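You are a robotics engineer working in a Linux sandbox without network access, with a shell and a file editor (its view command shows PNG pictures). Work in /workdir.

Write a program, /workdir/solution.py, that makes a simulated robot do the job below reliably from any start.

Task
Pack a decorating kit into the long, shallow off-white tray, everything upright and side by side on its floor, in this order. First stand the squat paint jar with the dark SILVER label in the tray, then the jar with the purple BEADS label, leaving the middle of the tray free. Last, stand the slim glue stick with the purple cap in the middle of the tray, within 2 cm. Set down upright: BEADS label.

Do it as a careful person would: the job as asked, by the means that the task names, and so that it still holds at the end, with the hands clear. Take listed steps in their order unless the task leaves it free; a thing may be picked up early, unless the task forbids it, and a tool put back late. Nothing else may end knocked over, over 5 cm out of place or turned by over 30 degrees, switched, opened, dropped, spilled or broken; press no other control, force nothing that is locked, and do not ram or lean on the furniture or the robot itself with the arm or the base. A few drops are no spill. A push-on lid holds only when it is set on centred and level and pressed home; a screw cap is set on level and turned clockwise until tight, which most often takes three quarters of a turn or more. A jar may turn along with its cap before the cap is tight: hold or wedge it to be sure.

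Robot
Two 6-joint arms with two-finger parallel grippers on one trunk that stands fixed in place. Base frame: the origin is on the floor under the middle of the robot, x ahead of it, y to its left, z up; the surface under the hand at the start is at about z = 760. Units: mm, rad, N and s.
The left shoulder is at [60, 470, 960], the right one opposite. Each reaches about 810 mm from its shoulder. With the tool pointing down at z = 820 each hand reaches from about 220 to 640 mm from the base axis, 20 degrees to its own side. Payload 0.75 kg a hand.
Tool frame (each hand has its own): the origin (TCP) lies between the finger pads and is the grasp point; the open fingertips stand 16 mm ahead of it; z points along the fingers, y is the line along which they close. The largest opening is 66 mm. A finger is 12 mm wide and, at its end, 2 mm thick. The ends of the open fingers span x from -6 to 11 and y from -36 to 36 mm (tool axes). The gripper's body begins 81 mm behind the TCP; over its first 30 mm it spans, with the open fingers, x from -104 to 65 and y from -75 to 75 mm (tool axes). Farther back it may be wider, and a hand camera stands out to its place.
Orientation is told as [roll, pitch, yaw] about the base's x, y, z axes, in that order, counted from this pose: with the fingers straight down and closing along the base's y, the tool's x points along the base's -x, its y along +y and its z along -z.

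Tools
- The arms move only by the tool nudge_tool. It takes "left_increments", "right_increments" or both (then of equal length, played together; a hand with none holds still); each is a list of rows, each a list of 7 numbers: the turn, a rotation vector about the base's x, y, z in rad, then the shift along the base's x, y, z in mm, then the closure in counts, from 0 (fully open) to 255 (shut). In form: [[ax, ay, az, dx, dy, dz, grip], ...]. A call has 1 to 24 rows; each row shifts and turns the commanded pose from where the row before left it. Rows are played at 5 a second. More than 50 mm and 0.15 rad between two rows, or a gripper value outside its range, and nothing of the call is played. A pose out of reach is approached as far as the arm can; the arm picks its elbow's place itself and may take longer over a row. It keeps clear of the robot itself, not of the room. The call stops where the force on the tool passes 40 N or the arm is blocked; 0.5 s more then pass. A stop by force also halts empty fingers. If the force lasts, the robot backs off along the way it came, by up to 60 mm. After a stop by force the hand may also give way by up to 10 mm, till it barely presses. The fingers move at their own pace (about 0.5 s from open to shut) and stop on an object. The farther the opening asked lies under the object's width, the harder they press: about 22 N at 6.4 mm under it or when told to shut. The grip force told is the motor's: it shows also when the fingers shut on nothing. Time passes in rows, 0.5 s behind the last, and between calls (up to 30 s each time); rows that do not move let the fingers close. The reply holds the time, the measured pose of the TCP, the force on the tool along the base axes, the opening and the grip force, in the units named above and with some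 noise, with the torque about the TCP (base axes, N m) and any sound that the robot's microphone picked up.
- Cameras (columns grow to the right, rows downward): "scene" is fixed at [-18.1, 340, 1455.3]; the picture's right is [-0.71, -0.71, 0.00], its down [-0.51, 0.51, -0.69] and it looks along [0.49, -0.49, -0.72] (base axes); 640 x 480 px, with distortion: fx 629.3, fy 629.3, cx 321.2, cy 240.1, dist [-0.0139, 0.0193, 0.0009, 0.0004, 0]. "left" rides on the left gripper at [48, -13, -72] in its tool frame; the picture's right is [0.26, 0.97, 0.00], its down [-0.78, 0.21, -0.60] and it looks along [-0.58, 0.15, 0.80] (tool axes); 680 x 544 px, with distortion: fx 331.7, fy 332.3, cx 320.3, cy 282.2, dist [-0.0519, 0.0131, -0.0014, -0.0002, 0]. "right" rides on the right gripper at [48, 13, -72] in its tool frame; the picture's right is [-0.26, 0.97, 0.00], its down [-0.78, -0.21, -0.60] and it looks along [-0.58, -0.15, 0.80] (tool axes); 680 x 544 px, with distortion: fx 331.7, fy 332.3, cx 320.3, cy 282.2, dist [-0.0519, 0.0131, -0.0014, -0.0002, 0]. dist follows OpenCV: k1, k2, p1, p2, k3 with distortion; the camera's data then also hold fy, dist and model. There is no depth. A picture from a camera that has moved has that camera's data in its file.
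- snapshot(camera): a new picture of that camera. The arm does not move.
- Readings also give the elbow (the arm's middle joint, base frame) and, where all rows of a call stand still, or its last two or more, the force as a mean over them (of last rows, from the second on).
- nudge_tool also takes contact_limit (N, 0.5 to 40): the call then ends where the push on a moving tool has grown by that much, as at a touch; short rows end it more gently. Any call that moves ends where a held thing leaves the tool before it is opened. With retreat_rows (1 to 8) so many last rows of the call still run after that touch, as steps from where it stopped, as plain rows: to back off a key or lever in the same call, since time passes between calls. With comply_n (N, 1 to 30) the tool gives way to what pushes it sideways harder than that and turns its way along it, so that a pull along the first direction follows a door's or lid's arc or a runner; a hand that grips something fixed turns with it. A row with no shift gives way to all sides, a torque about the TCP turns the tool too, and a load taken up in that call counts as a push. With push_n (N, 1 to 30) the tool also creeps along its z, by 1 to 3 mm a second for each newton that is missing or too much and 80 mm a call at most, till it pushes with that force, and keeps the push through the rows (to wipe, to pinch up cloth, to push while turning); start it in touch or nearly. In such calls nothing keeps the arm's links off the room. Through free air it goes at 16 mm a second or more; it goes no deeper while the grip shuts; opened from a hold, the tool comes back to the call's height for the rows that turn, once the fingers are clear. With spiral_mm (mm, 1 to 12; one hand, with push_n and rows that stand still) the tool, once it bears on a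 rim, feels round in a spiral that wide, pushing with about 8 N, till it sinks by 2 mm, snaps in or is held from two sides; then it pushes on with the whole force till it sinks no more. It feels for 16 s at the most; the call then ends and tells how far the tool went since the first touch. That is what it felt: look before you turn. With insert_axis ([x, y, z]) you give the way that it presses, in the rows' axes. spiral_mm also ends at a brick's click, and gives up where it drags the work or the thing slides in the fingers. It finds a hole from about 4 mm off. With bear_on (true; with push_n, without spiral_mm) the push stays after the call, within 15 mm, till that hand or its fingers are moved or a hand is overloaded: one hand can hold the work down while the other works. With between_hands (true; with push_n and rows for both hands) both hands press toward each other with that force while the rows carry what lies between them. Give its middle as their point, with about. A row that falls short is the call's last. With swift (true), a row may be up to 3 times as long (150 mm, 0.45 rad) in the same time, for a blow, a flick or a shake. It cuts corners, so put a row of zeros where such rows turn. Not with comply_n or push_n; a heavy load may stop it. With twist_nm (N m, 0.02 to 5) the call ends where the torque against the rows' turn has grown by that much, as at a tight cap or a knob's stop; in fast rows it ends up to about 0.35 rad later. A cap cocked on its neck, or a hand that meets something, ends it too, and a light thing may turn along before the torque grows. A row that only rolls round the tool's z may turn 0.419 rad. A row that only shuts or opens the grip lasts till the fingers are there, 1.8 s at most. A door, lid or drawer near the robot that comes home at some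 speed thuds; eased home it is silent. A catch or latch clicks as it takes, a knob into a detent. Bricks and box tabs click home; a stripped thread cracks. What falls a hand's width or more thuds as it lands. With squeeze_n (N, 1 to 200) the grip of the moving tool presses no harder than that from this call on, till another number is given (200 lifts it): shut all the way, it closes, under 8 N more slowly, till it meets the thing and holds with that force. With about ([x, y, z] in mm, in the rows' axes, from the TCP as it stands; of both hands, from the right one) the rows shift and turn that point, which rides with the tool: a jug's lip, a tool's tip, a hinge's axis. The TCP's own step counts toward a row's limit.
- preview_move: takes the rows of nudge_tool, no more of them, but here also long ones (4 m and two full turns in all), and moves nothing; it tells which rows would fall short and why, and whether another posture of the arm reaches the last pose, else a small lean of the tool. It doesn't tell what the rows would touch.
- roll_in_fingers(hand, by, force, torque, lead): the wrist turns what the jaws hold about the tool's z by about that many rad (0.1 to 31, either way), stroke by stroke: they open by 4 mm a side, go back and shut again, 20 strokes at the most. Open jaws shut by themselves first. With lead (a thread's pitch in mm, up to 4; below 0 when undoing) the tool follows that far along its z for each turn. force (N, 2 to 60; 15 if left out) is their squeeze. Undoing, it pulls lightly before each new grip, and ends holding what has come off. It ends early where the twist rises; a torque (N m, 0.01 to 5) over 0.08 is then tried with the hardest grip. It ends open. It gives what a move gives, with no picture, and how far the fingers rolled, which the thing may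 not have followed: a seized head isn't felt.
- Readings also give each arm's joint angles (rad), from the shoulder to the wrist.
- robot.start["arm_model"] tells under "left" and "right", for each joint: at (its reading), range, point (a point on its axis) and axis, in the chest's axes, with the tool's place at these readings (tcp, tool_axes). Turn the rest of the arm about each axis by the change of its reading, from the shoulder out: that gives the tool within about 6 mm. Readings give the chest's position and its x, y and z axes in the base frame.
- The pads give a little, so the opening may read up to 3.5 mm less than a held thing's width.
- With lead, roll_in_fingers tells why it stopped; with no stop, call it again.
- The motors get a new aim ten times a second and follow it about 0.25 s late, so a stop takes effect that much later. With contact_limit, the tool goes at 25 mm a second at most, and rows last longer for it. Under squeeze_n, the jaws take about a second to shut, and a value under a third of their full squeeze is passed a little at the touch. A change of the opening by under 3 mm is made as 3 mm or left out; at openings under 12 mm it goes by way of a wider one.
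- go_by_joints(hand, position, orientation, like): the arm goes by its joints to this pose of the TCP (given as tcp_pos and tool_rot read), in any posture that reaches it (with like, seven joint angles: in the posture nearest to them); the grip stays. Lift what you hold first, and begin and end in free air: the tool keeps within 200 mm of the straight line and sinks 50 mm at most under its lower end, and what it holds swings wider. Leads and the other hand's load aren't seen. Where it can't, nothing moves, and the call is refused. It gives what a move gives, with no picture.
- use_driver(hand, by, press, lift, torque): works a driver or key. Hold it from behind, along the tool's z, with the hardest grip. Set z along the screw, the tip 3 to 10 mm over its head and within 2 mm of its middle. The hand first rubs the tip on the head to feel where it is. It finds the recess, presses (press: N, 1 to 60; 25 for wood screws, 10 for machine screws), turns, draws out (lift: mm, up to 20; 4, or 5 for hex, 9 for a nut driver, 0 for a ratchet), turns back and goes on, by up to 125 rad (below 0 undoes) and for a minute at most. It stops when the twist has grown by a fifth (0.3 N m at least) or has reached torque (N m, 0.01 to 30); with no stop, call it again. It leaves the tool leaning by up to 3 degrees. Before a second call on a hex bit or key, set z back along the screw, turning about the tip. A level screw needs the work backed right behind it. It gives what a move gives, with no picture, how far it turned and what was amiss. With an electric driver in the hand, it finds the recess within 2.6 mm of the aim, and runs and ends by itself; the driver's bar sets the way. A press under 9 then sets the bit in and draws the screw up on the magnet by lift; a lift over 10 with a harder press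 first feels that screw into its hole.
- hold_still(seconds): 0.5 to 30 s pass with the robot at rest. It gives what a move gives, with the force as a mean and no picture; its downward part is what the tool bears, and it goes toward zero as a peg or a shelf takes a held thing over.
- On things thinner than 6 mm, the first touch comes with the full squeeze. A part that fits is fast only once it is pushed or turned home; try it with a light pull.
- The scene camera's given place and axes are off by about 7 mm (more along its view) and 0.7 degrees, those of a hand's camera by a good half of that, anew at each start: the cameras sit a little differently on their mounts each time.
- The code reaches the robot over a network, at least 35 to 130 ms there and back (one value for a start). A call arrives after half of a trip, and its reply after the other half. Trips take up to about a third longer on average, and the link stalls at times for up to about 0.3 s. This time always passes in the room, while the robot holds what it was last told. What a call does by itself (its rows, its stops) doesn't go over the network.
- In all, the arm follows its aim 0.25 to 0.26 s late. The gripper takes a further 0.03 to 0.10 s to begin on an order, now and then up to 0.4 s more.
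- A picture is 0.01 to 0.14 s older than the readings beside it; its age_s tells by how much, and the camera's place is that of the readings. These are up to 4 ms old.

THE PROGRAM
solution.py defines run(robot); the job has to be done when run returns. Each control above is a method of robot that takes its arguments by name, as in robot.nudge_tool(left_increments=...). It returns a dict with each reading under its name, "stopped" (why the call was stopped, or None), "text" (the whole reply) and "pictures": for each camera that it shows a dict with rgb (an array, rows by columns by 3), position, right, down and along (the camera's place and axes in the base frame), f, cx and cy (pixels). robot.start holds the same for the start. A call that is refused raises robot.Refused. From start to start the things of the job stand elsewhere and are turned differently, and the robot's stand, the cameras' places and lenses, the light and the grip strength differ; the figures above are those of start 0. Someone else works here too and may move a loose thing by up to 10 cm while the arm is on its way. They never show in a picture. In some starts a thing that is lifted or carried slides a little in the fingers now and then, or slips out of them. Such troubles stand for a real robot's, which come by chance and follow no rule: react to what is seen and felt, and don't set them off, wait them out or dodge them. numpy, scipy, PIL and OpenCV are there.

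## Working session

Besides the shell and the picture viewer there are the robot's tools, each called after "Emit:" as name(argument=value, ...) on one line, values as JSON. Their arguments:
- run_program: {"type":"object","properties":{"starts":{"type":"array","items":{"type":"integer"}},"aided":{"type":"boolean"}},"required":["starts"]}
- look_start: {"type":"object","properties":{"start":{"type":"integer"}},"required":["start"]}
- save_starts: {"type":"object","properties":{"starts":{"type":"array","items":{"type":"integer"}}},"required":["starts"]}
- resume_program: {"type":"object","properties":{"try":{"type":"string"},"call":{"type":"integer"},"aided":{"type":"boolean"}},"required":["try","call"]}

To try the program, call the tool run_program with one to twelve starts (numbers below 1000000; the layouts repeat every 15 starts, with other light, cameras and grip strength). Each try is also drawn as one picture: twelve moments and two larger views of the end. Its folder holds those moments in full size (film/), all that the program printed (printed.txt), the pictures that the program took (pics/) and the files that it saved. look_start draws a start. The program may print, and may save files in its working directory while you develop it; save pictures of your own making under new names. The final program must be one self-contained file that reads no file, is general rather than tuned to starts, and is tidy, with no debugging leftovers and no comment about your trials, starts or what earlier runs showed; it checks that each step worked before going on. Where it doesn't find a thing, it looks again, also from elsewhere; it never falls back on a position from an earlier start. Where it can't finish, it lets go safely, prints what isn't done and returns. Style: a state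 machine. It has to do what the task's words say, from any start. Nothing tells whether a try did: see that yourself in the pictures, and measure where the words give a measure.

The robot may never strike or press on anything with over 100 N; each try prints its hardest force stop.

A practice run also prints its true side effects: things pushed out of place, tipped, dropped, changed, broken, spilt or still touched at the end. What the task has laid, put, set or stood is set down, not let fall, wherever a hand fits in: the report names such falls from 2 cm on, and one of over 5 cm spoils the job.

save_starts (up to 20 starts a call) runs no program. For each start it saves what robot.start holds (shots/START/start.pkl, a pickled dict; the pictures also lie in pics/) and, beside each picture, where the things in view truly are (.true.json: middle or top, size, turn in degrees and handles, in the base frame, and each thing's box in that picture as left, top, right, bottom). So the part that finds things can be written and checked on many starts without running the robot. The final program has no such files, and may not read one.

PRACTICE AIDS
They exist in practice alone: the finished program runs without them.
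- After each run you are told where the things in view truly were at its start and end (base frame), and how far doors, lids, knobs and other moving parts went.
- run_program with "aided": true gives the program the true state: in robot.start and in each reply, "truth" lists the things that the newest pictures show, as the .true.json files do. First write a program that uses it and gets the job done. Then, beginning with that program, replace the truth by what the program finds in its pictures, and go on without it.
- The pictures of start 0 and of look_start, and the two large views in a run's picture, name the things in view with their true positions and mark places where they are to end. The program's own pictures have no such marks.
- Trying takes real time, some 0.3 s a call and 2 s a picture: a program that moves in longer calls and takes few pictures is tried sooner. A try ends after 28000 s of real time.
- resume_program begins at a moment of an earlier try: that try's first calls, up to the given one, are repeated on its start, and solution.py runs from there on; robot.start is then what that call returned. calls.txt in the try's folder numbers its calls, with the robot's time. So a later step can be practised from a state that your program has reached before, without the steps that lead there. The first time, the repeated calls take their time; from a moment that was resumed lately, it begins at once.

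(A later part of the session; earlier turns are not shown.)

```bash
cd /workdir && cat src/3_arm.py src/4_belief.py
```

```text
# ---------------------------------------------------------------- arms

class MotionStopped(Exception):
    """A move ended early, on a force or because what the hand held has left it."""


class Arm:
    """One arm: its kinematics, and moves that lead each joint by what its friction holds back."""

    JOINTS = [0, 1, 3, 4, 5, 6]
    WAIST, SHOULDER, ELBOW, ROLL, WRIST = range(5)

    def __init__(self, robot, hand):
        self.robot, self.hand = robot, hand
        model, chest = robot.start["arm_model"][hand], np.array(robot.start["chest position"])
        self.points = np.array(model["point"])[self.JOINTS] + chest
        axes = np.array(model["axis"])[self.JOINTS]
        self.axes = axes / np.linalg.norm(axes, axis=1)[:, None]
        self.reference = np.array(model["at"])[self.JOINTS]
        self.home = Pose(Rotation.from_matrix(np.array(model["tool_axes"]).T).as_matrix(), np.array(model["tcp"]) + chest)
        self.shoulder = self.points[self.SHOULDER]
        self.hand_length = np.linalg.norm(self.home.p - self.points[self.WRIST])
        self.read(robot.start)
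        self.command = None  # not known at the start, nor after a stop of either arm
        self.opening = FULL_GAP
        self.lead_up = np.array([2.0, -2.0, 5.0, 3.0, 4.0, 4.0]) * 1e-3
        self.lead_down = np.array([-2.0, -38.0, -14.0, -3.0, -8.0, -4.0]) * 1e-3

    def read(self, reply):
        self.q = np.array(reply[self.hand + "_joint angles"])[self.JOINTS]
        self.gap = reply[self.hand + "_finger_gap"]
        self.grip_force = reply[self.hand + "_grip_force"]

    def chain(self, q):
        """The tool's pose at these joint angles, with a point on each joint's axis and that axis."""
        link, points, axes = Pose(np.eye(3), np.zeros(3)), [], []
        for point, axis, angle in zip(self.points, self.axes, q - self.reference):
            points.append(link.apply(point))
            axes.append(link.R @ axis)
            rotation = turn(axis * angle)
            link = link @ Pose(rotation, point - rotation @ point)
        return link @ self.home, np.array(points), np.array(axes)

    def solve(self, goal, q):
        """The joint angles near q that bring the tool to a pose."""
        for _ in range(40):
            tool, points, axes = self.chain(q)
            error = np.concatenate([goal.p - tool.p, 200.0 * turn_vector(goal.R @ tool.R.T)])
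            if np.abs(error).max() < 0.01:
                break
            jacobian = np.vstack([np.cross(axes, tool.p - points).T, 200.0 * axes.T])
            change = np.linalg.solve(jacobian.T @ jacobian + 4.0 * np.eye(6), jacobian.T @ error)
            q = q + change * min(1.0, 0.3 / np.abs(change).max())
        return q

    def posture(self, tool):
        """For a pose of the tool: the wrist's distance from the shoulder, and the wrist's three angles."""
        wrist = tool.p - self.hand_length * tool.R[:, 2] - self.shoulder
        stretch = np.linalg.norm(wrist)
        dip = np.arccos(min(stretch / 606.0, 1.0)) - np.arcsin(wrist[2] / stretch)
        forearm = turn(bearing(wrist) * UP) @ turn([0.0, dip, 0.0])
        local = forearm.T @ tool.R
        bend = np.arccos(np.clip(local[0, 2], -1.0, 1.0))
        return stretch, np.arctan2(local[1, 2], -local[2, 2]), bend, np.arctan2(local[0, 1], -local[0, 0])

    def anchor(self):
        """Moves are steps from the commanded pose; make that a known one, where the arm stands."""
        if self.command is None:
            q = self.resting_command()
            pose = self.chain(q)[0]
            angles = Rotation.from_matrix(pose.R @ TOOL_DOWN.T).as_euler("xyz")
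            self.command = pose
            with suppress(self.robot.Refused):
                self.read(self.robot.go_by_joints(hand=self.hand, position=pose.p.tolist(), orientation=angles.tolist(),
                                                  like=np.insert(q, 2, 0.0).tolist()))

    def lead(self):
        """How far each joint's command lies from its reading."""
        self.anchor()
        return self.solve(self.command, self.q) - self.q

    def play(self, commands, rests):
        """Send joint commands as rows, and then some rows that stand still."""
        self.anchor()
        poses = []
        for q in commands:
            poses += (poses[-1] if poses else self.command).steps_to(self.chain(q)[0], 45.0, 0.14)
        poses += [poses[-1]] * rests
        grip = int(round(255 * (1 - self.opening / FULL_GAP)))
        for first in range(0, len(poses), 24):
            chunk = poses[first:first + 24]
            rows = [[*turn_vector(b.R @ a.R.T).tolist(), *(b.p - a.p).tolist(), grip]
                    for a, b in zip([self.command] + chunk, chunk)]
            reply = self.robot.nudge_tool(**{self.hand + "_increments": rows})
            self.read(reply)
            self.command = chunk[-1]
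            if reply["stopped"] or np.abs(self.lead()).max() > 0.15:
                raise MotionStopped(reply["stopped"] or f"the {self.hand} arm fell short")

    def follow(self, path):
        """Bring the joints' readings along a path, and learn from where they end."""
        if min(q[self.WRIST] for q in path) < min(0.12, self.q[self.WRIST]):
            raise MotionStopped(f"the {self.hand} wrist would have to flip over")
        lead, last, travel, commands = self.lead(), self.q, np.zeros(6), []
        for q in path:
            change = q - last
            wanted = np.where(change > 0, self.lead_up, self.lead_down)
            lead = lead + np.clip(wanted - lead, -8 * np.abs(change), 8 * np.abs(change))
            travel = np.where(change * travel > 0, travel + change, change)
            commands.append(q + lead)
            last = q
        self.play(commands, rests=1)
        self.learn(np.where(np.abs(travel) > 0.015, np.sign(travel), 0.0))

    def learn(self, directions):
        """Note the lead of the joints that have just moved in these directions."""
        surprise = self.lead() - np.where(directions > 0, self.lead_up, self.lead_down)
        surprise = np.clip(surprise, -0.03, 0.03) * (directions != 0)
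        shared = np.array([0.6, 0.1, 0.5, 0.6, 0.6, 0.6])
        self.lead_up += surprise * np.where(directions > 0, 0.8, shared)
        self.lead_down += surprise * np.where(directions < 0, 0.8, shared)

    def resting_command(self):
        """A command in the middle of each joint's dead band, under which none of them creeps."""
        return self.q + (self.lead_up + self.lead_down) / 2

    def trim(self, changes):
        """Turn single joints by a little. All but the waist take a run-up, since they jump from rest."""
        rest = self.resting_command()
        rest[self.SHOULDER] = (self.q + self.lead())[self.SHOULDER]
        back, goal, directions = rest.copy(), rest.copy(), np.zeros(6)
        for joint, change in changes.items():
            directions[joint] = np.sign(change)
            goal[joint] = self.q[joint] + change + (self.lead_up if change > 0 else self.lead_down)[joint]
            if joint != self.WAIST:
                back[joint] = goal[joint] - directions[joint] * max(0.04, abs(change))
        before = self.q
        self.play([back, back, (back + goal) / 2, goal], rests=1)
        directions[self.WAIST] *= abs(self.q - before)[self.WAIST] > 0.001
        self.learn(directions)

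    def dip(self, angle):
        """Lower the hand by the shoulder alone, so that the other joints' friction plays no part."""
        start = self.resting_command()
        start[self.SHOULDER] = self.q[self.SHOULDER] + self.lead_up[self.SHOULDER]
        count = max(1, int(np.ceil(angle / 0.008)))
        self.play([start + np.eye(6)[self.SHOULDER] * angle * (k + 1) / count for k in range(count)], rests=1)

    def set_opening(self, opening):
        self.opening = opening
        self.play([self.resting_command()], rests=3)


# ---------------------------------------------------------------- what is where

@dataclass
class Fit:
    """The filter's state after fitting outlines, and how well they agree with the picture."""
    x: np.ndarray
    P: np.ndarray
    inliers: float = 0.0
    support: float = 0.0  # share of the uncovered outline that has its edge in place
    pinned: bool = False  # whether those edges face enough ways to fix the place
    surprise: float = 0.0  # squared distance from the state before, in standard deviations

    def merit(self):
        return self.support if self.inliers > 9.0 and self.surprise < 25.0 else 0.0


class Belief:
    """A Kalman filter over the errors of the joints and cameras and the poses of the things."""

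    def __init__(self, arms, views):
        self.arms = arms
        names = ["scene", *HANDS, *(hand + " mount" for hand in HANDS), *SHAPES]
        self.slot = {name: slice(6 * k, 6 * k + 6) for k, name in enumerate(names)}
        self.x = np.zeros(6 * len(names))
        self.P = np.zeros((len(self.x), len(self.x)))
        self.loosen("scene", [6.0] * 3 + [0.009] * 3)
        for hand in HANDS:
            self.loosen(hand, [0.015, 0.02, 0.02, 0.035, 0.035, 0.04])
            self.loosen(hand + " mount", [4.5, 3.0, 4.5] + [0.005] * 3)
        self.scene = views["scene"].given
        self.mounts = {hand: arms[hand].chain(arms[hand].q)[0].inverse() @ views[hand].given for hand in HANDS}
        self.last_q = {hand: arms[hand].q for hand in HANDS}
        self.base = {}
        self.holder = {}

    def loosen(self, name, deviations):
        self.P[self.slot[name], self.slot[name]] += np.diag(np.square(deviations))

    def loosen_along(self, name, shift):
        """Allow for a thing to have slid by about this much, either way."""
        self.P[self.slot[name], self.slot[name]][:3, :3] += np.outer(shift, shift)

    def put(self, name, pose, deviations, holder=None):
        """Start a thing afresh at a pose in the base frame, or in the tool frame of the hand that holds it."""
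        slot = self.slot[name]
        self.x[slot], self.P[slot, :], self.P[:, slot] = 0.0, 0.0, 0.0
        self.base[name], self.holder[name] = pose, holder
        self.loosen(name, deviations)

    def forget(self, name):
        self.base.pop(name, None)
        self.holder.pop(name, None)

    def knows(self, name):
        return name in self.base

    def drift(self, hand):
        """Play and sag change as the arm moves."""
        moved = np.abs(self.arms[hand].q - self.last_q[hand])
        self.last_q[hand] = self.arms[hand].q
        play = np.array([1.2, 0.5, 0.7, 1.5, 1.0, 1.0]) * 1e-3 * np.minimum(1.0, 0.3 + moved / 0.01)
        self.loosen(hand, np.hypot(play, 0.003 * np.sqrt(moved.max())))

    # Each of the following gives a pose, and the twist that a change of the state gives it.

    def tool_twists(self, hand, x):
        arm = self.arms[hand]
        tool, points, axes = arm.chain(arm.q + x[self.slot[hand]])
        twists = np.zeros((6, len(x)))
        twists[:, self.slot[hand]] = np.vstack([np.cross(points, axes).T, axes.T])
        return tool, twists

    def part_twists(self, name, base, pivot, hand, x):
        parent, twists = self.tool_twists(hand, x) if hand else (Pose(np.eye(3), np.zeros(3)), np.zeros((6, len(x))))
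        shift, rotation = x[self.slot[name]][:3], turn(x[self.slot[name]][3:])
        pivot = base.apply(pivot)
        pose = parent @ Pose(rotation @ base.R, rotation @ (base.p - pivot) + pivot + shift)
        lever = skew(parent.apply(pivot + shift)) @ parent.R
        twists[:, self.slot[name]] = np.block([[parent.R, lever], [np.zeros((3, 3)), parent.R]])
        return pose, twists

    def camera_twists(self, camera, x):
        if camera == "scene":
            return self.part_twists("scene", self.scene, np.zeros(3), None, x)
        return self.part_twists(camera + " mount", self.mounts[camera], np.zeros(3), camera, x)

    def body_twists(self, name, x):
        if name in HANDS:
            return self.tool_twists(name, x)
        return self.part_twists(name, self.base[name], SHAPES[name].grip_z * UP, self.holder[name], x)

    def pose(self, name):
        """The pose of a thing, or of a hand's tool, in the base frame."""
        return self.body_twists(name, self.x)[0]

    def camera(self, camera):
        return self.camera_twists(camera, self.x)[0]

    def joint_error(self, hand):
        return self.x[self.slot[hand]]

    def spread(self, name, camera):
        """How uncertain a thing's place is as seen from a camera, in the worst direction."""
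        pose, twists = self.body_twists(name, self.x)
        middle = pose.apply(SHAPES[name].grip_z * UP)
        moves = np.hstack([np.eye(3), -skew(middle)]) @ (twists - self.camera_twists(camera, self.x)[1])
        return np.sqrt(np.linalg.eigvalsh(moves @ self.P @ moves.T)[-1])

    def copy(self):
        other = copy.copy(self)
        other.x, other.P, other.base, other.holder = self.x.copy(), self.P.copy(), dict(self.base), dict(self.holder)
        return other

    def fit(self, view, name, features, mask, guess=None, reaches=(5, 3, 2, 2)):
        """Fit the features' outlines to a picture, beginning at a guessed pose. Changes nothing."""
        x = self.x
        for reach in reaches:
            relative = self.camera_twists(view.camera, x)[0].inverse() @ (guess or self.body_twists(name, x)[0])
            guess, expected, misses, clear = None, *view.measure(features, relative, mask, reach)
            if clear.sum() < 8:
                return Fit(self.x, self.P)
            edges, misses = expected[clear], misses[clear]
            edges.pixels += misses[:, None] * edges.normals
            tolerance = np.hypot(0.6, 0.2 * view.focal[0] / relative.apply(edges.points)[:, 2])
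            for _ in range(3):
                weights = 1 / (1 + (misses / np.maximum(tolerance, reach / 3)) ** 2)
                errors, slopes = self.edge_errors(view, name, edges, x)
                # All edges may lie a little too far in or out together.
                weighted = slopes.T * weights - np.outer(slopes.T @ weights, weights) / (weights.sum() + 6.0)
                gain = np.linalg.inv(np.eye(len(x)) + weighted @ slopes @ self.P)
                pull = gain @ weighted @ (slopes @ (x - self.x) - errors)
                x = self.x + self.P @ pull
                misses = self.edge_errors(view, name, edges, x)[0]
        agreement = np.exp(-0.5 * (misses / tolerance) ** 2)
        share, facing = agreement.sum() / len(expected), edges.normals.T * agreement @ edges.normals
        weakest = np.linalg.eigvals(np.linalg.solve(expected.normals.T @ expected.normals + 2.0 * np.eye(2),
                                                    facing + 2.0 * share * np.eye(2))).real.min()
        P = self.P @ gain
        return Fit(x, (P + P.T) / 2, agreement.sum(), np.sqrt(share * weakest), np.linalg.eigvalsh(facing)[0] > 2.0,
                   pull @ self.P @ pull)

    def edge_errors(self, view, name, edges, x):
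        """How far each outline point lies outside its edge, in pixels, and how that changes with the state."""
        camera, camera_twists = self.camera_twists(view.camera, x)
        body, body_twists = self.body_twists(name, x)
        world = body.apply(edges.points)
        seen = camera.inverse().apply(world)
        pixels = view.project(seen)
        slope = np.column_stack([((view.project(seen + 0.01 * axis) - pixels) * edges.normals).sum(axis=1) / 0.01
                                 for axis in np.eye(3)]) @ camera.R.T
        slopes = np.hstack([slope, np.cross(world, slope)]) @ (body_twists - camera_twists)
        return ((pixels - edges.pixels) * edges.normals).sum(axis=1), slopes

    def accept(self, fit):
        self.x, self.P = fit.x.copy(), fit.P.copy()
```

```bash
cd /workdir && cat src/5_eyes.py
```

```text
# ---------------------------------------------------------------- looking

SEEN, MOVED, HIDDEN, MISSING = "seen", "moved", "hidden", "missing"
TABLE_MIDDLE = np.array([450.0, 0.0, TABLE_Z])


class Eyes:
    """Takes pictures and keeps the belief up to date with them."""

    def __init__(self, robot, arms):
        self.robot, self.arms = robot, arms
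        self.first_views = {camera: View(camera, picture) for camera, picture in robot.start["pictures"].items()}
        self.belief = Belief(arms, self.first_views)
        self.uncalibrated, self.lost_at, self.held_pattern = set(HANDS), {}, None

    def snap(self, camera):
        if camera in HANDS:
            self.belief.drift(camera)
        return View(camera, self.robot.snapshot(camera=camera)["pictures"][camera])

    def lose(self, name):
        """Give up a thing's place, and keep it only as the place to search first."""
        self.lost_at[name] = self.belief.pose(name).apply(SHAPES[name].grip_z * UP)
        self.belief.forget(name)

    def robot_solids(self, hand, own_camera):
        arm, tool = self.arms[hand], self.belief.pose(hand)
        solids = [tool.apply(on_finger(part, side, arm.gap)) for part in (FINGER_END, FINGER_ROOT) for side in (-1, 1)]
        if own_camera:
            return solids
        solids.append(tool.apply(box([-45, 45], [-75, 75], [-60, -125])))
        solids.append(tool.apply(box([-104, 65], [-30, 30], [-75, -150])))
        joints = arm.chain(arm.q + self.belief.joint_error(hand))[1][[Arm.SHOULDER, Arm.ELBOW, Arm.WRIST]]
        ends = [*joints, tool.apply(-120.0 * UP)]
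        corners = box([-35, 35], [-35, 35], [-35, 35])
        return solids + [np.vstack([a + corners, b + corners]) for a, b in zip(ends, ends[1:])]

    def mask(self, view, name):
        """The part of a picture where a thing's edges can show: not under the robot, nor against the other things."""
        belief = self.belief
        to_camera = belief.camera(view.camera).inverse()
        bodies = {thing: (to_camera @ belief.pose(thing)).apply(SHAPES[thing].body) for thing in ORDER if belief.knows(thing)}
        own = bodies.pop(name, None)
        before = [to_camera.apply(solid) for hand in HANDS for solid in self.robot_solids(hand, hand == view.camera)]
        if own is None:
            return view.open_mask(before + list(bodies.values()))
        behind = []
        for thing, body in bodies.items():
            ranges = [flat_length(belief.pose(each).p - belief.camera(view.camera).p) for each in (thing, name)]
            (before if ranges[0] < ranges[1] else behind).append(body)
        return view.open_mask(before) * np.maximum(view.open_mask(behind), view.interior(own))

    def calibrate_fingers(self, view):
        """Find how the hand's camera sits, from where its fingers appear."""
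        hand = view.camera
        features = [finger_feature(side, self.arms[hand].gap) for side in (-1, 1)]
        fit = self.belief.fit(view, hand, features, view.open_mask([]), reaches=(30, 20, 14, 10, 6, 4, 2, 2))
        if fit.support > 0.5 and fit.surprise < 30.0:
            self.belief.accept(fit)
            self.uncalibrated.discard(hand)

    # finding things anew

    def freedom(self, name, pose):
        """How far a newly found thing may be from a pose: on the bare table its height and tilt are known."""
        if name == "tray":
            return [40.0, 40.0, 0.0, 0.0, 0.0, 0.3]
        spin = 0.3 * is_lying(pose)
        if self.belief.knows("tray"):
            body = (self.belief.pose("tray").inverse() @ pose).apply(SHAPES[name].body)
            if np.all((body.min(axis=0)[:2] < TRAY_HALF) & (body.max(axis=0)[:2] > -TRAY_HALF)):
                return [40.0, 40.0, 6.0, 0.1, 0.1, spin]
        return [40.0, 40.0, 0.0, 0.0, 0.0, spin]

    def nearness(self, place):
        """1 where the hands work with ease, falling to 0 where they cannot reach."""
        stretch = min(flat_length(place - arm.shoulder) for arm in self.arms.values())
        return min(1.0, (620.0 / stretch) ** 2) if place[0] > 150.0 and 170.0 < stretch < 760.0 else 0.0

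    def likeness(self, view, name, pose, mask):
        """How well a picture fits a thing apart from its outline: an even lid, and a patterned body under it."""
        shape, relative = SHAPES[name], self.belief.camera(view.camera).inverse() @ pose
        if name == "tray" or (name == "glue" and not is_lying(pose)):
            return 1.0
        side = np.array([shape.radius * heading(bearing(relative.inverse().p) + angle) + z * UP
                         for angle in np.linspace(-1.2, 1.2, 17) for z in np.linspace(3.0, shape.label_top, 12)])
        pixels = view.project(relative.apply(side))
        shows = view.sample(mask * view.open_mask([relative.apply(shape.feature.points)]), pixels) > 0.5
        pattern = np.ptp(np.percentile(view.sample(view.light, pixels[shows]), [4, 96])) if shows.sum() > 25 else 0.2
        likeness = np.clip(pattern / 0.25, 0.3, 1.0)
        if name != "glue" and not is_lying(pose):
            top = np.vstack([ring(radius, shape.height, 12) for radius in (6.0, 13.0, 20.0)])
            lid = np.nan_to_num(view.sample(view.light, view.project(relative.apply(top))))
            likeness *= np.percentile(lid, 90) < 0.72 and np.ptp(np.percentile(lid, [10, 90])) < 0.12
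        return likeness

    def candidates(self, view, name, around, reach, lying):
        """Poses in which a thing may stand or lie around a place, as (merit, pose)."""
        shape, trial, mask, found = SHAPES[name], self.belief.copy(), self.mask(view, name), []
        if lying:
            start = Pose(LYING, np.array([around[0] - shape.grip_z, around[1], TABLE_Z + shape.radius]))
            yaws = np.radians(np.arange(0, 360, 12))
        else:
            start = upright([around[0], around[1], TABLE_Z])
            yaws = np.radians(np.arange(0, 180, 6)) if name == "tray" else [0.0]
        hits = view.scan(shape.landmark, trial.camera(view.camera), start, reach, yaws, mask)
        for score, hit in islice((pair for pair in hits if self.nearness(pair[1].p)), 6):
            trial.x, trial.P = self.belief.x.copy(), self.belief.P.copy()
            trial.put(name, hit, self.freedom(name, hit))
            fit = trial.fit(view, name, [shape.landmark], mask, reaches=(8, 5, 3, 2, 2))
            if fit.pinned and fit.merit():
                trial.accept(fit)
                pose = trial.pose(name)
                weight = min(1.0, score / 0.6) * self.nearness(pose.p) * self.likeness(view, name, pose, mask)
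                found.append((fit.merit() * weight, pose))
        return found

    def settle(self, view, name, pose):
        """Believe a thing to be where a picture shows it, whatever was believed before."""
        self.belief.put(name, pose, self.freedom(name, pose))
        self.belief.accept(self.belief.fit(view, name, [SHAPES[name].feature], self.mask(view, name)))
        self.lost_at.pop(name, None)

    def discover(self, view, names):
        """Search a picture for things whose place is not known; gives the names of those found."""
        options, found = [], set()
        for name in names:
            searches = [(TABLE_MIDDLE, 900.0, False)]
            if name in self.lost_at and name != "tray":
                searches.append((self.lost_at[name], 320.0, True))
            options += [(merit, name, pose) for search in searches for merit, pose in self.candidates(view, name, *search)]
        for merit, name, pose in sorted(options, key=lambda option: -option[0]):
            if merit < (0.33 if name == "tray" else 0.47) or name in found:
                continue
            top = (self.belief.camera(view.camera).inverse() @ pose).apply(SHAPES[name].feature.points)
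            if np.mean(view.sample(self.mask(view, name), view.project(top)) > 0.5) > 0.3:
                self.settle(view, name, pose)
                found.add(name)
        return found

    # following known things

    def track(self, view, name):
        """Fit a known thing where it is expected, or else where someone may have moved it."""
        belief, feature = self.belief, SHAPES[name].feature
        camera, pose, mask = belief.camera(view.camera), belief.pose(name), self.mask(view, name)
        sight = camera.p - pose.apply(SHAPES[name].height * UP)
        slope = sight[2] / np.linalg.norm(sight)
        outline = view.outline(feature, camera.inverse() @ pose)
        shown = len(view.uncovered(outline, mask))
        if slope < {"tray": 0.42, "glue": 0.0}.get(name, 0.33) or shown < max(14, 0.15 * len(outline)):
            return HIDDEN
        fits = [belief.fit(view, name, [feature], mask)]
        if fits[0].merit() < 0.7:
            reach = np.clip(3.0 * belief.spread(name, view.camera) / max(slope, 0.4), 10.0, 70.0)
            yaws = [-0.07, 0.0, 0.07] if name == "tray" or is_lying(pose) else [0.0]
            fits += [belief.fit(view, name, [feature], mask, hit, (8, 5, 3, 2, 2))
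                     for _, hit in islice(view.scan(feature, camera, pose, reach, yaws, mask), 2)]
        best = max(fits, key=Fit.merit)
        if best.merit() < 0.55:
            merit, found = max(self.candidates(view, name, pose.p, 130.0, False), key=lambda pair: pair[0], default=(0.0, None))
            if merit > max(0.5, best.merit() + 0.15):
                self.settle(view, name, found)
                return MOVED if displacement(name, pose, belief.pose(name)) > 8.0 else SEEN
        if best.merit() > 0.4 and (best.pinned or belief.spread(name, view.camera) < 4.0):
            belief.accept(best)
            return SEEN if best.pinned else HIDDEN
        faint = all(fit.support < 0.25 or fit.surprise > 25.0 for fit in fits)
        return MISSING if faint and shown > 0.4 * len(outline) else HIDDEN

    def take_hold(self, name, hand):
        """From now on a thing rides with a hand, in the middle between the fingers."""
        held = self.belief.pose(hand).inverse() @ self.belief.pose(name)
        held.p[1] -= held.apply(SHAPES[name].grip_z * UP)[1]
        self.belief.put(name, held, [1.5, 0.5, 1.5, 0.015, 0.02, 0.015], hand)
        self.held_pattern = None

    def body_pattern(self, view, name, mask):
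        """The fine detail on a thing's body; NaN elsewhere."""
        body = (self.belief.camera(view.camera).inverse() @ self.belief.pose(name)).apply(SHAPES[name].body)
        return np.where(mask * view.interior(body) > 0.5, view.pattern(), np.nan)

    def looks_unchanged(self, pattern):
        """Whether the held thing's detail lies where it lay in the picture."""
        if self.held_pattern is None:
            return True
        both = np.isfinite(pattern + self.held_pattern)
        now, before = pattern[both], self.held_pattern[both]
        return now @ before >= 0.75 * np.linalg.norm(now) * np.linalg.norm(before)

    def track_held(self, view, name):
        """Fit the thing in the fingers, allowing for it to have slid or swung between them."""
        belief, shape, mask = self.belief, SHAPES[name], self.mask(view, name)
        features, pose = [shape.feature, *shape.marks], belief.pose(name)
        belief.loosen(name, [0.2, 0.1, 0.2, 0.002, 0.003, 0.002])
        best = belief.fit(view, name, features, mask)
        steady = self.looks_unchanged(self.body_pattern(view, name, mask))
        if not steady or (best.merit() > 0.5 and best.surprise > 12.0):
            trial = belief.copy()
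            trial.loosen(name, [2.0, 0.3, 2.0, 0.015, 0.07, 0.02])
            trial.loosen_along(name, 7.0 * belief.pose(view.camera).R[2])
            wide = max((trial.fit(view, name, features, mask, pose.shifted(-slide * UP), (12, 8, 5, 3, 2))
                        for slide in np.arange(-3.0, 22.0, 3.0)), key=Fit.merit)
            best = wide if wide.merit() > best.merit() - 0.02 * (best.surprise > 4.0) else best
        if best.merit() > (0.5 if steady else 0.3):
            belief.accept(best)
            if self.held_pattern is None or not steady:
                self.held_pattern = self.body_pattern(view, name, self.mask(view, name))
            return MOVED if displacement(name, pose, belief.pose(name)) > 3.0 else SEEN
        if self.held_pattern is None:
            self.held_pattern = self.body_pattern(view, name, mask)
        shown = view.uncovered(view.outline(shape.feature, belief.camera(view.camera).inverse() @ pose), mask)
        return HIDDEN if steady or len(shown) < 35 else MISSING

    def look(self, camera, doubtful, skip):
        """Take a picture and fit the things in it, the nearest first; tells how it went with each.

        A doubtful thing that a hand's camera misses is searched for anew.
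        """
        view, belief = self.snap(camera), self.belief
        if camera in self.uncalibrated and camera not in belief.holder.values():
            self.calibrate_fingers(view)
        results = dict.fromkeys(SHAPES, HIDDEN)
        names = [name for name in SHAPES if belief.knows(name) and name not in skip]
        for name in sorted(names, key=lambda name: np.linalg.norm(belief.pose(name).p - belief.camera(camera).p)):
            if belief.holder[name] == camera:
                results[name] = self.track_held(view, name)
            elif not belief.holder[name]:
                results[name] = self.track(view, name)
                if results[name] == MISSING and name in doubtful and camera in HANDS and not any(belief.holder.values()):
                    self.lose(name)
        unknown = [name for name in SHAPES if not belief.knows(name) and name not in skip]
        results.update(dict.fromkeys(self.discover(view, unknown), MOVED))
        return results
```

```bash
cd /workdir && cat src/6_plan.py
```

```text
# ---------------------------------------------------------------- planning

LEANS = np.radians([0, 8, 15, 20, 25, 30, 35, 40, 45, 50, 55, 60, 66, 72])
SWINGS = np.radians([0, -15, 15, -30, 30, -45, 45, -65, 65])
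ALL_SWINGS = np.radians(np.arange(-180, 180, 20))
TRAVEL_Z = 930.0
LOOKOUT_Z = 990.0
CARRY_HEIGHT = 32.0
STAND_OFF = 100.0


@dataclass
class Leg:
    """One pick and set-down. The fingers keep their lean to the thing, and head as given at the two places."""
    cost: float = np.inf
    hand: str = ""
    lean: float = 0.0
    pick_yaw: float = 0.0
    place_yaw: float = 0.0
    spot: np.ndarray = None  # a place on the table; none for the thing's seat in the tray


def grip_pose(name, thing, yaw, lean):
    """The tool's pose when it holds a thing by its lid or cap, with the fingertips clear of the table."""
    axes = tool_axes(yaw, lean)
    tool = thing @ Pose(axes, SHAPES[name].grip_z * UP - axes @ PINCH)
    return tool.shifted(max(0.0, TABLE_Z + 16.0 - tool.apply(PINCH)[2]) * UP)


def drawn_back(tool, distance):
    return tool.shifted(-distance * tool.R[:, 2])


def opening_for(name, spare):
    return min(FULL_GAP, SHAPES[name].grip_width + spare)


def as_obstacle(name, pose):
    """An upright cylinder round a thing, as (middle, radius, top)."""
    body = pose.apply(SHAPES[name].body)
    middle = (body.min(axis=0) + body.max(axis=0)) / 2
    return middle, flat_length(body - middle).max(), body[:, 2].max()


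def clearance(points, obstacles):
    """The least distance of points from upright cylinders."""
    least = np.inf
    for middle, radius, top in obstacles:
        aside, above = flat_length(points - middle) - radius, points[:, 2] - top
        distance = np.where((aside > 0) & (above > 0), np.hypot(aside, above), np.maximum(aside, above))
        least = min(least, distance.min())
    return least


class Planner:
    """Chooses hands, leans, headings and ways that stay within reach and clear of the other things."""

    def __init__(self, arms, belief):
        self.arms, self.belief = arms, belief
        self.silver_side = heading(0.0)  # points from the middle of the tray toward the end for the SILVER jar
        self.first_places = {}
        self.failed = []  # (name, hand, yaw) of the grips that came to nothing

    def obstacles(self, skip):
        return [as_obstacle(name, self.belief.pose(name)) for name in ORDER if name != skip and self.belief.knows(name)]

    def seat(self, name):
        """Where a thing's foot is to stand in the tray: the stick goes halfway between the jars."""
        tray, shape = self.belief.pose("tray"), SHAPES[name]
        axis = tray.R[:, 0] * (1.0 if tray.R[:, 0] @ self.silver_side > 0 else -1.0)
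        along = shape.seat if name == "silver" else -shape.seat
        if name == "glue" and self.belief.knows("silver") and self.belief.knows("beads"):
            jars = sum((self.belief.pose(jar).p - tray.p) @ axis for jar in ("silver", "beads"))
            along = np.clip((jars - SHAPES["silver"].radius + SHAPES["beads"].radius) / 2, -7.0, 7.0)
        return tray.p + along * axis + (shape.seat_z - TABLE_Z) * UP

    def strain(self, hand, tool):
        """How awkward a pose is for an arm; infinite where it is out of reach or the gripper meets the table."""
        stretch, roll, bend, spin = self.arms[hand].posture(tool)
        if not (215.0 < stretch < 592.0 and 0.3 < bend < 2.05 and abs(roll) < 1.9 and abs(spin) < 2.7) \
                or tool.apply(GRIPPER_BODY)[:, 2].min() < TABLE_Z + 12.0:
            return np.inf
        return (max(0.0, stretch - 555.0) / 20) ** 2 + (max(0.0, 0.55 - bend) / 0.15) ** 2

    def grips(self, hand, name, thing, lean, yaws, gap, obstacles):
        """The feasible ones of some (cost, yaw) grips on a thing, as (cost, yaw, tool), the best first."""
        skin, found = hand_skin(gap), []
        for cost, yaw in yaws:
            tool = grip_pose(name, thing, yaw, lean)
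            cost += max(self.strain(hand, pose) for pose in (tool, drawn_back(tool, STAND_OFF)))
            if cost < np.inf:
                room = min(clearance(drawn_back(tool, back).apply(skin), obstacles) for back in (0.0, 25.0, 60.0, STAND_OFF))
                if room > 1.0:
                    found.append((cost + (max(0.0, 20.0 - room) / 7) ** 2, yaw, tool))
        return sorted(found, key=lambda grip: grip[0])

    def arrival(self, hand, name, lean, start, foot, obstacles, righting):
        """(cost, yaw) of the best way to stand a held thing at a place, coming from a pose of the tool."""
        if clearance(foot[None], obstacles) < SHAPES[name].radius:
            return np.inf, 0.0
        outward = bearing(foot - self.arms[hand].shoulder) + np.pi * (lean < 0)
        yaws = [(swing ** 2 / 2, outward + swing) for swing in ALL_SWINGS] if righting \
            else [(3.0 * abs(swing), outward + swing) for swing in SWINGS]
        for cost, yaw, tool in self.grips(hand, name, upright(foot), lean, yaws, opening_for(name, 10.0), obstacles):
            if all(self.strain(hand, pose.shifted(CARRY_HEIGHT * UP)) < np.inf for pose in start.steps_to(tool, 80.0, 0.2)):
                return cost, yaw
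        return np.inf, 0.0

    def failures(self, name, hand, yaw):
        return sum(grip[:2] == (name, hand) and np.cos(grip[2] - yaw) > 0.94 for grip in self.failed)

    def leg(self, name, thing, foot, obstacles):
        """The best leg from a thing's pose to standing at a place. A lying thing is taken from the side of its top."""
        best, lying = Leg(), is_lying(thing)
        leans = [sign * lean for lean in LEANS[LEANS > 0.5] for sign in (1, -1)] if lying else LEANS
        for hand, lean in product(HANDS, leans):
            if lying:
                cost, yaws = ((abs(lean) - 0.9) / 0.4) ** 2, [(0.0, np.pi * (lean < 0))]
            else:
                outward = bearing(thing.p - self.arms[hand].shoulder)
                cost, yaws = ((lean - 0.2) / 0.3) ** 2, [(3.0 * abs(swing), outward + swing) for swing in SWINGS]
            yaws = [(effort + 3.0 * self.failures(name, hand, yaw), yaw) for effort, yaw in yaws]
            picks = self.grips(hand, name, thing, lean, yaws, opening_for(name, 16.0), obstacles) if cost < best.cost else []
            if picks and cost + picks[0][0] < best.cost:
                pick_cost, pick_yaw, tool = picks[0]
                place_cost, place_yaw = self.arrival(hand, name, lean, tool, foot, obstacles, lying)
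                if cost + pick_cost + place_cost < best.cost:
                    best = Leg(cost + pick_cost + place_cost, hand, lean, pick_yaw, place_yaw)
        return best

    def free_spots(self, name):
        """Places on the bare table between those where the kit was first found."""
        obstacles, spots = self.obstacles(name), []
        if self.belief.knows("tray"):
            obstacles += [(self.belief.pose("tray").apply(np.array([x, 0.0, 0.0])), 45.0, FLOOR_Z) for x in (-55, 0, 55)]
        for (a, b), share in product(combinations(self.first_places.values(), 2), (0.0, 1.0, 0.5, 0.25, 0.75)):
            spot = np.array([*(a + share * (b - a))[:2], TABLE_Z])
            if clearance(spot[None] - 100.0 * UP, obstacles) > SHAPES[name].radius + 25.0 \
                    and all(flat_length(spot - other) > 40.0 for other in spots):
                spots.append(spot)
        return spots

    def next_leg(self, name):
        """Straight to the seat where that works; else by way of a spot on the table."""
        thing, seat, obstacles = self.belief.pose(name), self.seat(name), self.obstacles(name)
        best = Leg() if is_lying(thing) else self.leg(name, thing, seat, obstacles)
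        if best.cost > 22.0:
            for spot in self.free_spots(name):
                first = self.leg(name, thing, spot, obstacles)
                first.cost += 6.0 + flat_length(spot - thing.p) / 100
                if first.cost < best.cost:
                    first.cost += self.leg(name, upright(spot), seat, obstacles).cost
                    best = min(best, replace(first, spot=spot), key=lambda leg: leg.cost)
        return best

    def choose_ends(self):
        """Give the SILVER jar the end of the tray that makes the whole job easiest."""
        def total(side):
            self.silver_side, cost = side, 0.0
            poses = {name: self.belief.pose(name) for name in ORDER if self.belief.knows(name)}
            for name in [name for name in ("silver", "beads") if name in poses]:
                others = [as_obstacle(other, pose) for other, pose in poses.items() if other != name]
                cost += min(30.0, self.leg(name, poses[name], self.seat(name), others).cost)
                poses[name] = upright(self.seat(name))
            return cost
        axis = self.belief.pose("tray").R[:, 0]
        self.silver_side = min((axis, -axis), key=total)

    def carry_way(self, hand, name, goal, gate):
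        """Poses that take a held thing low over the table to its goal, or to beside it along the gate."""
        start = self.belief.pose(hand)
        held = start.inverse() @ self.belief.pose(name)
        body = np.vstack([ring(SHAPES[name].radius, z, 16) for z in np.linspace(0, SHAPES[name].height, 4)])
        skin, obstacles = np.vstack([hand_skin(self.arms[hand].gap), held.apply(body)]), self.obstacles(name)
        ends = [(pose.p, clearance(pose.apply(skin), obstacles)) for pose in (start, goal)]
        across = heading(bearing(goal.p - start.p) + np.pi / 2)
        best = (np.inf, [goal])
        for rise, bulge, side in product((0.0, 30.0, 60.0, 90.0), (0, -40, 40, -80, 80, -120, 120), (0, -65, 65)):
            cost = rise / 15 + abs(bulge) / 80 + abs(side) / 130
            if cost >= best[0]:
                continue
            end = goal.shifted(side * gate)
            first, last = start.shifted(rise * UP), end.shifted(rise * UP)
            way = [first, first.toward(last, 0.5).shifted(bulge * across), last, end]
            samples = [pose for a, b in zip([start] + way, way + [goal]) for pose in a.steps_to(b, 12.0, 0.2)]
            lack = max(min(22.0, *(room + 0.15 * np.linalg.norm(pose.p - place) for place, room in ends))
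                       - clearance(pose.apply(skin), obstacles) for pose in samples)
            cost += (max(0.0, lack) / 2.5) ** 2 + min(50.0, max(self.strain(hand, pose) for pose in way))
            if cost < best[0]:
                best = (cost, way)
        return best[1]

    def lookouts(self, places):
        """Hands and their poses that overlook some places: from straight on first, then from the sides."""
        for swing, place in product((0.0, 0.7, -0.7), places):
            for hand in sorted(HANDS, key=lambda hand: flat_length(place - self.arms[hand].shoulder)):
                yaw = bearing(place - self.arms[hand].shoulder) + swing
                for lean, back in ((0.15, 100.0), (0.45, 210.0), (0.0, 50.0)):
                    tool = Pose(tool_axes(yaw, lean), np.array([*(place - back * heading(yaw))[:2], LOOKOUT_Z]))
                    if self.strain(hand, tool) < 2.0 and flat_length(tool.p - self.arms[hand].shoulder) > 200.0:
                        yield hand, tool
                        break
```

```bash
cd /workdir && cat src/7_job.py
```

```text
# ---------------------------------------------------------------- the job

MOST_STATES = 300
MOST_APPROACHES = 10  # for each thing
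MOST_TRIES = 6  # to bring a held thing to its place
MOST_STOPS = 12


def other(hand):
    return HANDS[hand == HANDS[0]]


class Job:
    """The state machine. Each state is a method that returns the next state, or None at the end.

    survey -> search -> plan -> approach -> grasp -> lift -> carry -> hover -> lower -> release -> withdraw -> search
    and on to the next thing, till plan leads to inspect and finish. A step that fails leads back to search
    with an empty hand, or to carry or set_aside with a full one; a stopped move leads to recover.
    """

    def __init__(self, robot):
        self.robot = robot
        self.arms = {hand: Arm(robot, hand) for hand in HANDS}
        self.eyes = Eyes(robot, self.arms)
        self.belief = self.eyes.belief
        self.planner = Planner(self.arms, self.belief)
        self.name, self.leg, self.hand = ORDER[0], Leg(), HANDS[0]
        self.doubtful, self.parked = set(), set()
        self.approaches = Counter()
        self.tries = self.stops = self.inspections = 0

    def run(self):
        state = self.survey
        for _ in range(MOST_STATES):
            try:
                state = state()
            except (MotionStopped, self.robot.Refused) as stop:
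                print(f"A move ended early: {stop}")
                self.stops += 1
                for arm in self.arms.values():
                    arm.command = None
                state = self.recover if self.stops < MOST_STOPS else self.finish
            if state is None:
                return
        self.finish()

    # moves

    def move(self, hand, poses, step):
        """Take the tool through poses in rows of about this length, easing into the last one."""
        arm, error = self.arms[hand], self.belief.joint_error(hand)
        samples, q, path = [self.belief.pose(hand)], arm.q + error, []
        for pose in poses:
            if np.linalg.norm(pose.p - samples[-1].p) > 1.0 or pose is poses[-1]:
                samples += samples[-1].steps_to(pose, step, step / 220)
        if step > 10.0:
            samples[-1:] = [samples[-2].toward(samples[-1], share) for share in (0.6, 0.88, 1.0)]
        for pose in samples[1:]:
            q = arm.solve(pose, q)
            path.append(q - error)
        self.hand = hand
        self.parked.discard(hand)
        arm.follow(path)

    def travel(self, hand, goal):
        """Go up, across above all the things, and down. Where the wrist would come out straight, lean less on the way."""
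        start = self.belief.pose(hand)
        level = max(TRAVEL_Z, min(start.p[2], goal.p[2]))
        way = [pose.shifted(max(0.0, level - pose.p[2]) * UP) for pose in (start, goal)]
        bends = [self.arms[hand].posture(pose)[2] for pose in [way[0]] + way[0].steps_to(way[1], 20.0, 0.05)]
        if min(bends) < min(0.45, bends[0], bends[-1]) - 0.03:
            middle = way[0].toward(way[1], np.argmin(bends) / (len(bends) - 1))
            way.insert(1, Pose(turn(0.5 * middle.R[:, 1]) @ middle.R, middle.p))
        self.move(hand, way + [goal], 30.0)

    def park(self, hand):
        if hand not in self.parked:
            arm = self.arms[hand]
            yaw = -0.15 * np.sign(arm.shoulder[1])
            self.travel(hand, Pose(tool_axes(yaw, 0.0), arm.shoulder + 250.0 * heading(yaw) + 60.0 * UP))
            self.parked.add(hand)

    def align(self, goal, point, axis, tolerance):
        """Trim waist and wrist till a point of the tool is at its goal, above all along a level axis."""
        arm, joints = self.arms[self.hand], [Arm.WAIST, Arm.WRIST]
        weights = np.array([axis, 0.6 * np.cross(axis, UP), 0.2 * UP])
        for _ in range(5):
            tool, points, axes = arm.chain(arm.q + self.belief.joint_error(self.hand))
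            here = tool.apply(point)
            error = (goal - here) * [1.0, 1.0, 0.0]
            effects = weights @ np.cross(axes[joints], here - points[joints]).T
            changes = np.linalg.solve(effects.T @ effects + 1500.0 * np.eye(2), effects.T @ weights @ error)
            gain = np.linalg.norm(weights @ error) - np.linalg.norm(weights @ error - effects @ changes)
            if abs(error @ axis) < tolerance and (flat_length(error) < tolerance + 1.8 or gain < 0.8):
                return
            changes = {joint: np.clip(change, -0.04, 0.04) for joint, change, effect in zip(joints, changes, effects.T)
                       if abs(change) * np.linalg.norm(effect) > 0.35}
            if changes:
                arm.trim(changes)

    def raise_held(self, height):
        """Lift the held thing straight up till its lowest point is this high over the table."""
        lowest = self.belief.pose(self.name).apply(SHAPES[self.name].body)[:, 2].min()
        if lowest < TABLE_Z + height - 8.0:
            self.move(self.hand, [self.belief.pose(self.hand).shifted((TABLE_Z + height - lowest) * UP)], 9.0)

    # what is known

    def look(self, camera, skip=()):
        results = self.eyes.look(camera, self.doubtful, skip)
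        self.doubtful -= {name for name, result in results.items() if result in (SEEN, MOVED)}
        return results

    def look_while_holding(self, skip=()):
        if not self.is_gripping():
            raise MotionStopped(f"{TITLES[self.name]} has left the fingers")
        return self.look(self.hand, skip)

    def is_gripping(self):
        arm = self.arms[self.hand]
        return arm.opening == 0.0 and -5.0 < arm.gap - SHAPES[self.name].grip_width < 3.0

    def is_held(self):
        return self.belief.knows(self.name) and self.belief.holder[self.name] is not None

    def off_seat(self, name):
        """How far a thing's foot is from its seat: along the tray, across it and above."""
        return self.belief.pose("tray").R.T @ (self.belief.pose(name).p - self.planner.seat(name))

    def is_packed(self, name):
        if not (self.belief.knows(name) and self.belief.knows("tray")) or self.belief.holder[name]:
            return False
        leeway = [8.0, 10.0, 4.5] if name == "glue" else [6.5, 7.0, 4.5]
        return np.all(np.abs(self.off_seat(name)) < leeway) and self.belief.pose(name).tilt() < 0.17

    def note_failure(self):
        self.planner.failed.append((self.name, self.leg.hand, self.leg.pick_yaw))

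    def grip(self):
        return grip_pose(self.name, self.belief.pose(self.name), self.leg.pick_yaw, self.leg.lean)

    def goal(self):
        return self.planner.seat(self.name) if self.leg.spot is None else self.leg.spot

    def holding_at(self, foot):
        """The tool's pose that holds the thing upright with its foot at a place."""
        held = self.belief.pose(self.hand).inverse() @ self.belief.pose(self.name)
        axes = tool_axes(self.leg.place_yaw, self.leg.lean)
        axes = turn(np.cross(axes @ held.R[:, 2], UP)) @ axes
        return Pose(axes, foot - axes @ held.p)

    def hover_pose(self):
        """The tool's pose from which the shoulder alone lowers the held thing onto its place."""
        arm, entry = self.arms[self.hand], self.holding_at(self.goal() + 3.0 * UP)
        angle = (TABLE_Z + 22.0 - self.goal()[2] - 3.0) / flat_length(self.goal() - arm.shoulder)
        return arm.chain(arm.solve(entry, arm.q) - angle * np.eye(6)[Arm.SHOULDER])[0]

    def trouble_on_the_way(self):
        """Look with a full hand; gives the state that deals with what has changed, if anything has."""
        results = self.look_while_holding()
        if self.leg.spot is None and results["tray"] in (HIDDEN, MISSING):
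            from_above = self.look("scene")["tray"]
            if from_above in (SEEN, MOVED):
                results["tray"] = from_above
        if self.leg.spot is None and MISSING in (results["tray"], results[self.name]):
            return self.set_aside
        return self.carry if MOVED in results.values() else None

    # states with an empty hand

    def survey(self):
        """Calibrate the hands' cameras and find the kit in the first picture."""
        for hand in HANDS:
            self.eyes.calibrate_fingers(self.eyes.first_views[hand])
        self.doubtful = set(SHAPES) - self.eyes.discover(self.eyes.first_views["scene"], SHAPES)
        return self.search

    def search(self):
        """Look from one viewpoint after another till each doubtful thing has been seen."""
        if self.doubtful:
            for hand in (self.hand, other(self.hand)):
                self.park(hand)
            self.look("scene")
        known = [name for name in SHAPES if self.belief.knows(name)]
        places = [self.belief.pose(name).p for name in known if name in self.doubtful] + list(self.eyes.lost_at.values())
        if self.doubtful - set(known):
            places += [self.belief.pose(name).p for name in reversed(known)][:2]
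            places += [arm.shoulder + 450.0 * heading(-0.5 * np.sign(arm.shoulder[1])) for arm in self.arms.values()]
        for hand, lookout in islice(self.planner.lookouts(places), 12):
            if self.doubtful:
                self.park(other(hand))
                self.arms[hand].opening = FULL_GAP
                self.travel(hand, lookout)
                self.look(hand)
        self.doubtful.clear()
        for name in SHAPES:
            if self.belief.knows(name):
                self.planner.first_places.setdefault(name, self.belief.pose(name).p)
        return self.plan

    def plan(self):
        """Take the first thing that isn't in its place, and choose how to move it."""
        name = next((name for name in ORDER if not self.is_packed(name)), None)
        if name is None:
            return self.inspect
        self.name = name
        self.approaches[name] += 1
        if not (self.belief.knows(name) and self.belief.knows("tray")) or self.approaches[name] > MOST_APPROACHES:
            return self.finish
        if name == "silver" and not self.is_packed("beads"):
            self.planner.choose_ends()
        self.leg = self.planner.next_leg(name)
        return self.approach if self.leg.cost < np.inf else self.finish

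    def approach(self):
        """Come up to the thing along the fingers, with a look at each stop."""
        name, hand = self.name, self.leg.hand
        self.park(other(hand))
        self.arms[hand].opening = FULL_GAP
        self.travel(hand, drawn_back(self.grip(), STAND_OFF))
        self.doubtful.add(name)
        for distance in (60.0, 30.0, None):
            results = self.look(hand)
            if name in self.doubtful or results[name] == MISSING:
                self.note_failure()
                return self.withdraw
            if MOVED in results.values():
                return self.plan
            if distance:
                self.arms[hand].opening = opening_for(name, 16.0)
                self.move(hand, [drawn_back(self.grip(), distance)], 10.0)
        return self.grasp

    def grasp(self):
        """Bring the fingers round the lid or cap and shut them."""
        name, hand, shape = self.name, self.hand, SHAPES[self.name]
        arm, grip = self.arms[hand], self.grip()
        room = (arm.opening - shape.grip_width) / 2
        self.align(drawn_back(grip, 30.0).apply(PINCH), PINCH, grip.R[:, 1], 0.27 * room)
        self.move(hand, [grip], 7.0)
        if self.look(hand)[name] in (SEEN, HIDDEN):
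            miss = self.belief.pose(hand).inverse().apply(self.grip().apply(PINCH)) - PINCH
            if np.all(np.abs(miss) < [5.5, room + 1.0, 5.0]):
                arm.set_opening(0.0)
        if not self.is_gripping():
            self.note_failure()
            return self.withdraw
        self.eyes.take_hold(name, hand)
        self.tries = 0
        return self.lift

    def withdraw(self):
        """Open the fingers, draw them back and look at what they leave."""
        arm = self.arms[self.hand]
        if arm.opening == 0.0:
            arm.set_opening(opening_for(self.name, 10.0))
        self.doubtful.add(self.name)
        start = self.belief.pose(self.hand)
        if start.p[2] < TRAVEL_Z:
            self.move(self.hand, [drawn_back(start, 40.0)], 8.0)
            arm.opening = FULL_GAP
            self.move(self.hand, [drawn_back(start, STAND_OFF)], 20.0)
        self.look(self.hand)
        return self.search

    # states with a full hand

    def lift(self):
        """Lift the thing a little, and see how it hangs and what stands round it."""
        self.look_while_holding()
        self.raise_held(CARRY_HEIGHT)
        self.look("scene")
        self.look_while_holding()
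        return self.carry

    def carry(self):
        """Carry the thing to its place, turning it upright if it lay."""
        name, hand, leg = self.name, self.hand, self.leg
        self.tries += 1
        self.raise_held(CARRY_HEIGHT)
        cost, place_yaw = self.planner.arrival(hand, name, leg.lean, self.belief.pose(hand).shifted(-CARRY_HEIGHT * UP),
                                               self.goal(), self.planner.obstacles(name), leg.spot is not None)
        if self.tries > MOST_TRIES or cost == np.inf:
            return self.set_aside
        leg.place_yaw = place_yaw
        above = np.array([*self.goal()[:2], FLOOR_Z + CARRY_HEIGHT])
        gate = self.belief.pose("tray").R[:, 1] if leg.spot is None else np.zeros(3)
        self.move(hand, self.planner.carry_way(hand, name, self.holding_at(above), gate), 20.0)
        trouble = self.trouble_on_the_way()
        if not trouble and flat_length(self.belief.pose(name).p - self.goal()) > 15.0:
            self.move(hand, [self.holding_at(np.array([*self.goal()[:2], above[2]]))], 9.0)
            trouble = self.trouble_on_the_way()
        return trouble or self.hover

    def hover(self):
        """Centre the thing just above the tray's rim."""
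        name, hand = self.name, self.hand
        self.move(hand, [self.hover_pose()], 7.0)
        trouble = self.trouble_on_the_way()
        if trouble or self.leg.spot is not None:
            return trouble or self.lower
        foot = (self.belief.pose(hand).inverse() @ self.belief.pose(name)).p
        if flat_length(self.hover_pose().apply(foot) - self.belief.pose(name).p) > 9.0:
            return self.carry
        tolerance = {"silver": 0.8, "beads": 1.2, "glue": 2.0}[name]
        self.align(self.hover_pose().apply(foot), foot, self.belief.pose("tray").R[:, 1], tolerance)
        return self.trouble_on_the_way() or self.lower

    def lower(self):
        """Lower the thing till it stands; where it is left too high or off its seat, it rests on the rim."""
        name, arm = self.name, self.arms[self.hand]
        for _ in range(2):
            foot = self.belief.pose(name).p
            arm.dip((foot[2] - self.goal()[2] + 3.5) / flat_length(foot - arm.shoulder))
            self.look_while_holding(skip=set(SHAPES) - {name})
            if self.belief.pose(name).p[2] < self.goal()[2] + 2.2:
                break
        if self.leg.spot is not None:
            return self.release
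        seated = np.all(np.abs(self.off_seat(name)) < ([5.0, 7.0, 3.0] if name == "glue" else [4.0, 4.5, 3.0]))
        self.belief.loosen("tray", [2.0, 2.0, 0.0, 0.0, 0.0, 0.02])
        return self.release if seated else self.carry

    def release(self):
        """Let go of the thing where it stands."""
        name = self.name
        foot = self.belief.pose(name).p
        self.arms[self.hand].set_opening(opening_for(name, 10.0))
        if self.leg.spot is None:
            for packed in filter(self.is_packed, ORDER):
                self.belief.loosen(packed, [1.5, 1.5, 0.3, 0.01, 0.01, 0.0])
            self.belief.put(name, upright([*foot[:2], self.goal()[2]]), [2.0, 2.0, 1.5, 0.04, 0.04, 0.0])
        else:
            self.belief.put(name, upright([*foot[:2], TABLE_Z]), [3.0, 3.0, 0.0, 0.0, 0.0, 0.0])
        return self.withdraw

    def set_aside(self):
        """The place can't be reached this way: stand the thing on the table, to begin afresh."""
        name, hand, foot = self.name, self.hand, self.belief.pose(self.name).p
        self.note_failure()
        self.doubtful.add("tray")
        start, obstacles = self.belief.pose(hand).shifted(-CARRY_HEIGHT * UP), self.planner.obstacles(name)
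        spots = [spot for spot in self.planner.free_spots(name)
                 if self.planner.arrival(hand, name, self.leg.lean, start, spot, obstacles, True)[0] < np.inf]
        if spots and self.tries <= MOST_TRIES + (self.leg.spot is None):
            self.leg.spot, self.tries = min(spots, key=lambda spot: flat_length(spot - foot)), MOST_TRIES - 2
            return self.carry
        return self.put_down

    def put_down(self):
        """Lower the thing straight down, as it is, and let go."""
        arm, body = self.arms[self.hand], self.belief.pose(self.name).apply(SHAPES[self.name].body)
        self.move(self.hand, [self.belief.pose(self.hand).shifted((TABLE_Z - body[:, 2].min()) * UP)], 5.0)
        arm.set_opening(opening_for(self.name, 10.0))
        self.eyes.lose(self.name)
        return self.withdraw

    # states for either

    def recover(self):
        """After a stopped move: go on with what is still held, or else look for it."""
        self.doubtful.add("tray")
        if self.is_held() and self.is_gripping():
            self.look(self.hand)
            return self.carry
        if self.is_held():
            print(f"Lost hold of {TITLES[self.name]}; looking for it.")
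            self.eyes.lose(self.name)
        return self.withdraw

    def inspect(self):
        """With the hands out of the way, see that everything still stands in the tray."""
        for hand in (self.hand, other(self.hand)):
            self.park(hand)
        self.doubtful = {name for name, result in self.look("scene").items() if result in (MISSING, MOVED)}
        self.inspections += 1
        return self.search if self.doubtful and self.inspections < 3 and self.inspections % 2 else self.finish

    def finish(self):
        """Leave the hands empty and clear, and tell what is and isn't done."""
        steps = [self.put_down, self.withdraw] if self.is_held() and self.is_gripping() else []
        for step in steps + [partial(self.park, self.hand), partial(self.park, other(self.hand))]:
            with suppress(MotionStopped, self.robot.Refused):
                step()
        undone = [TITLES[name] for name in ORDER if not self.is_packed(name)]
        unseen = [TITLES[name] for name in SHAPES if not self.belief.knows(name)]
        if unseen:
            print(f"Not found: {', '.join(unseen)}.")
        print(f"Not done: {', '.join(undone)} not standing in place in the tray." if undone else "The kit is packed.")


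def run(robot):
    Job(robot).run()
```

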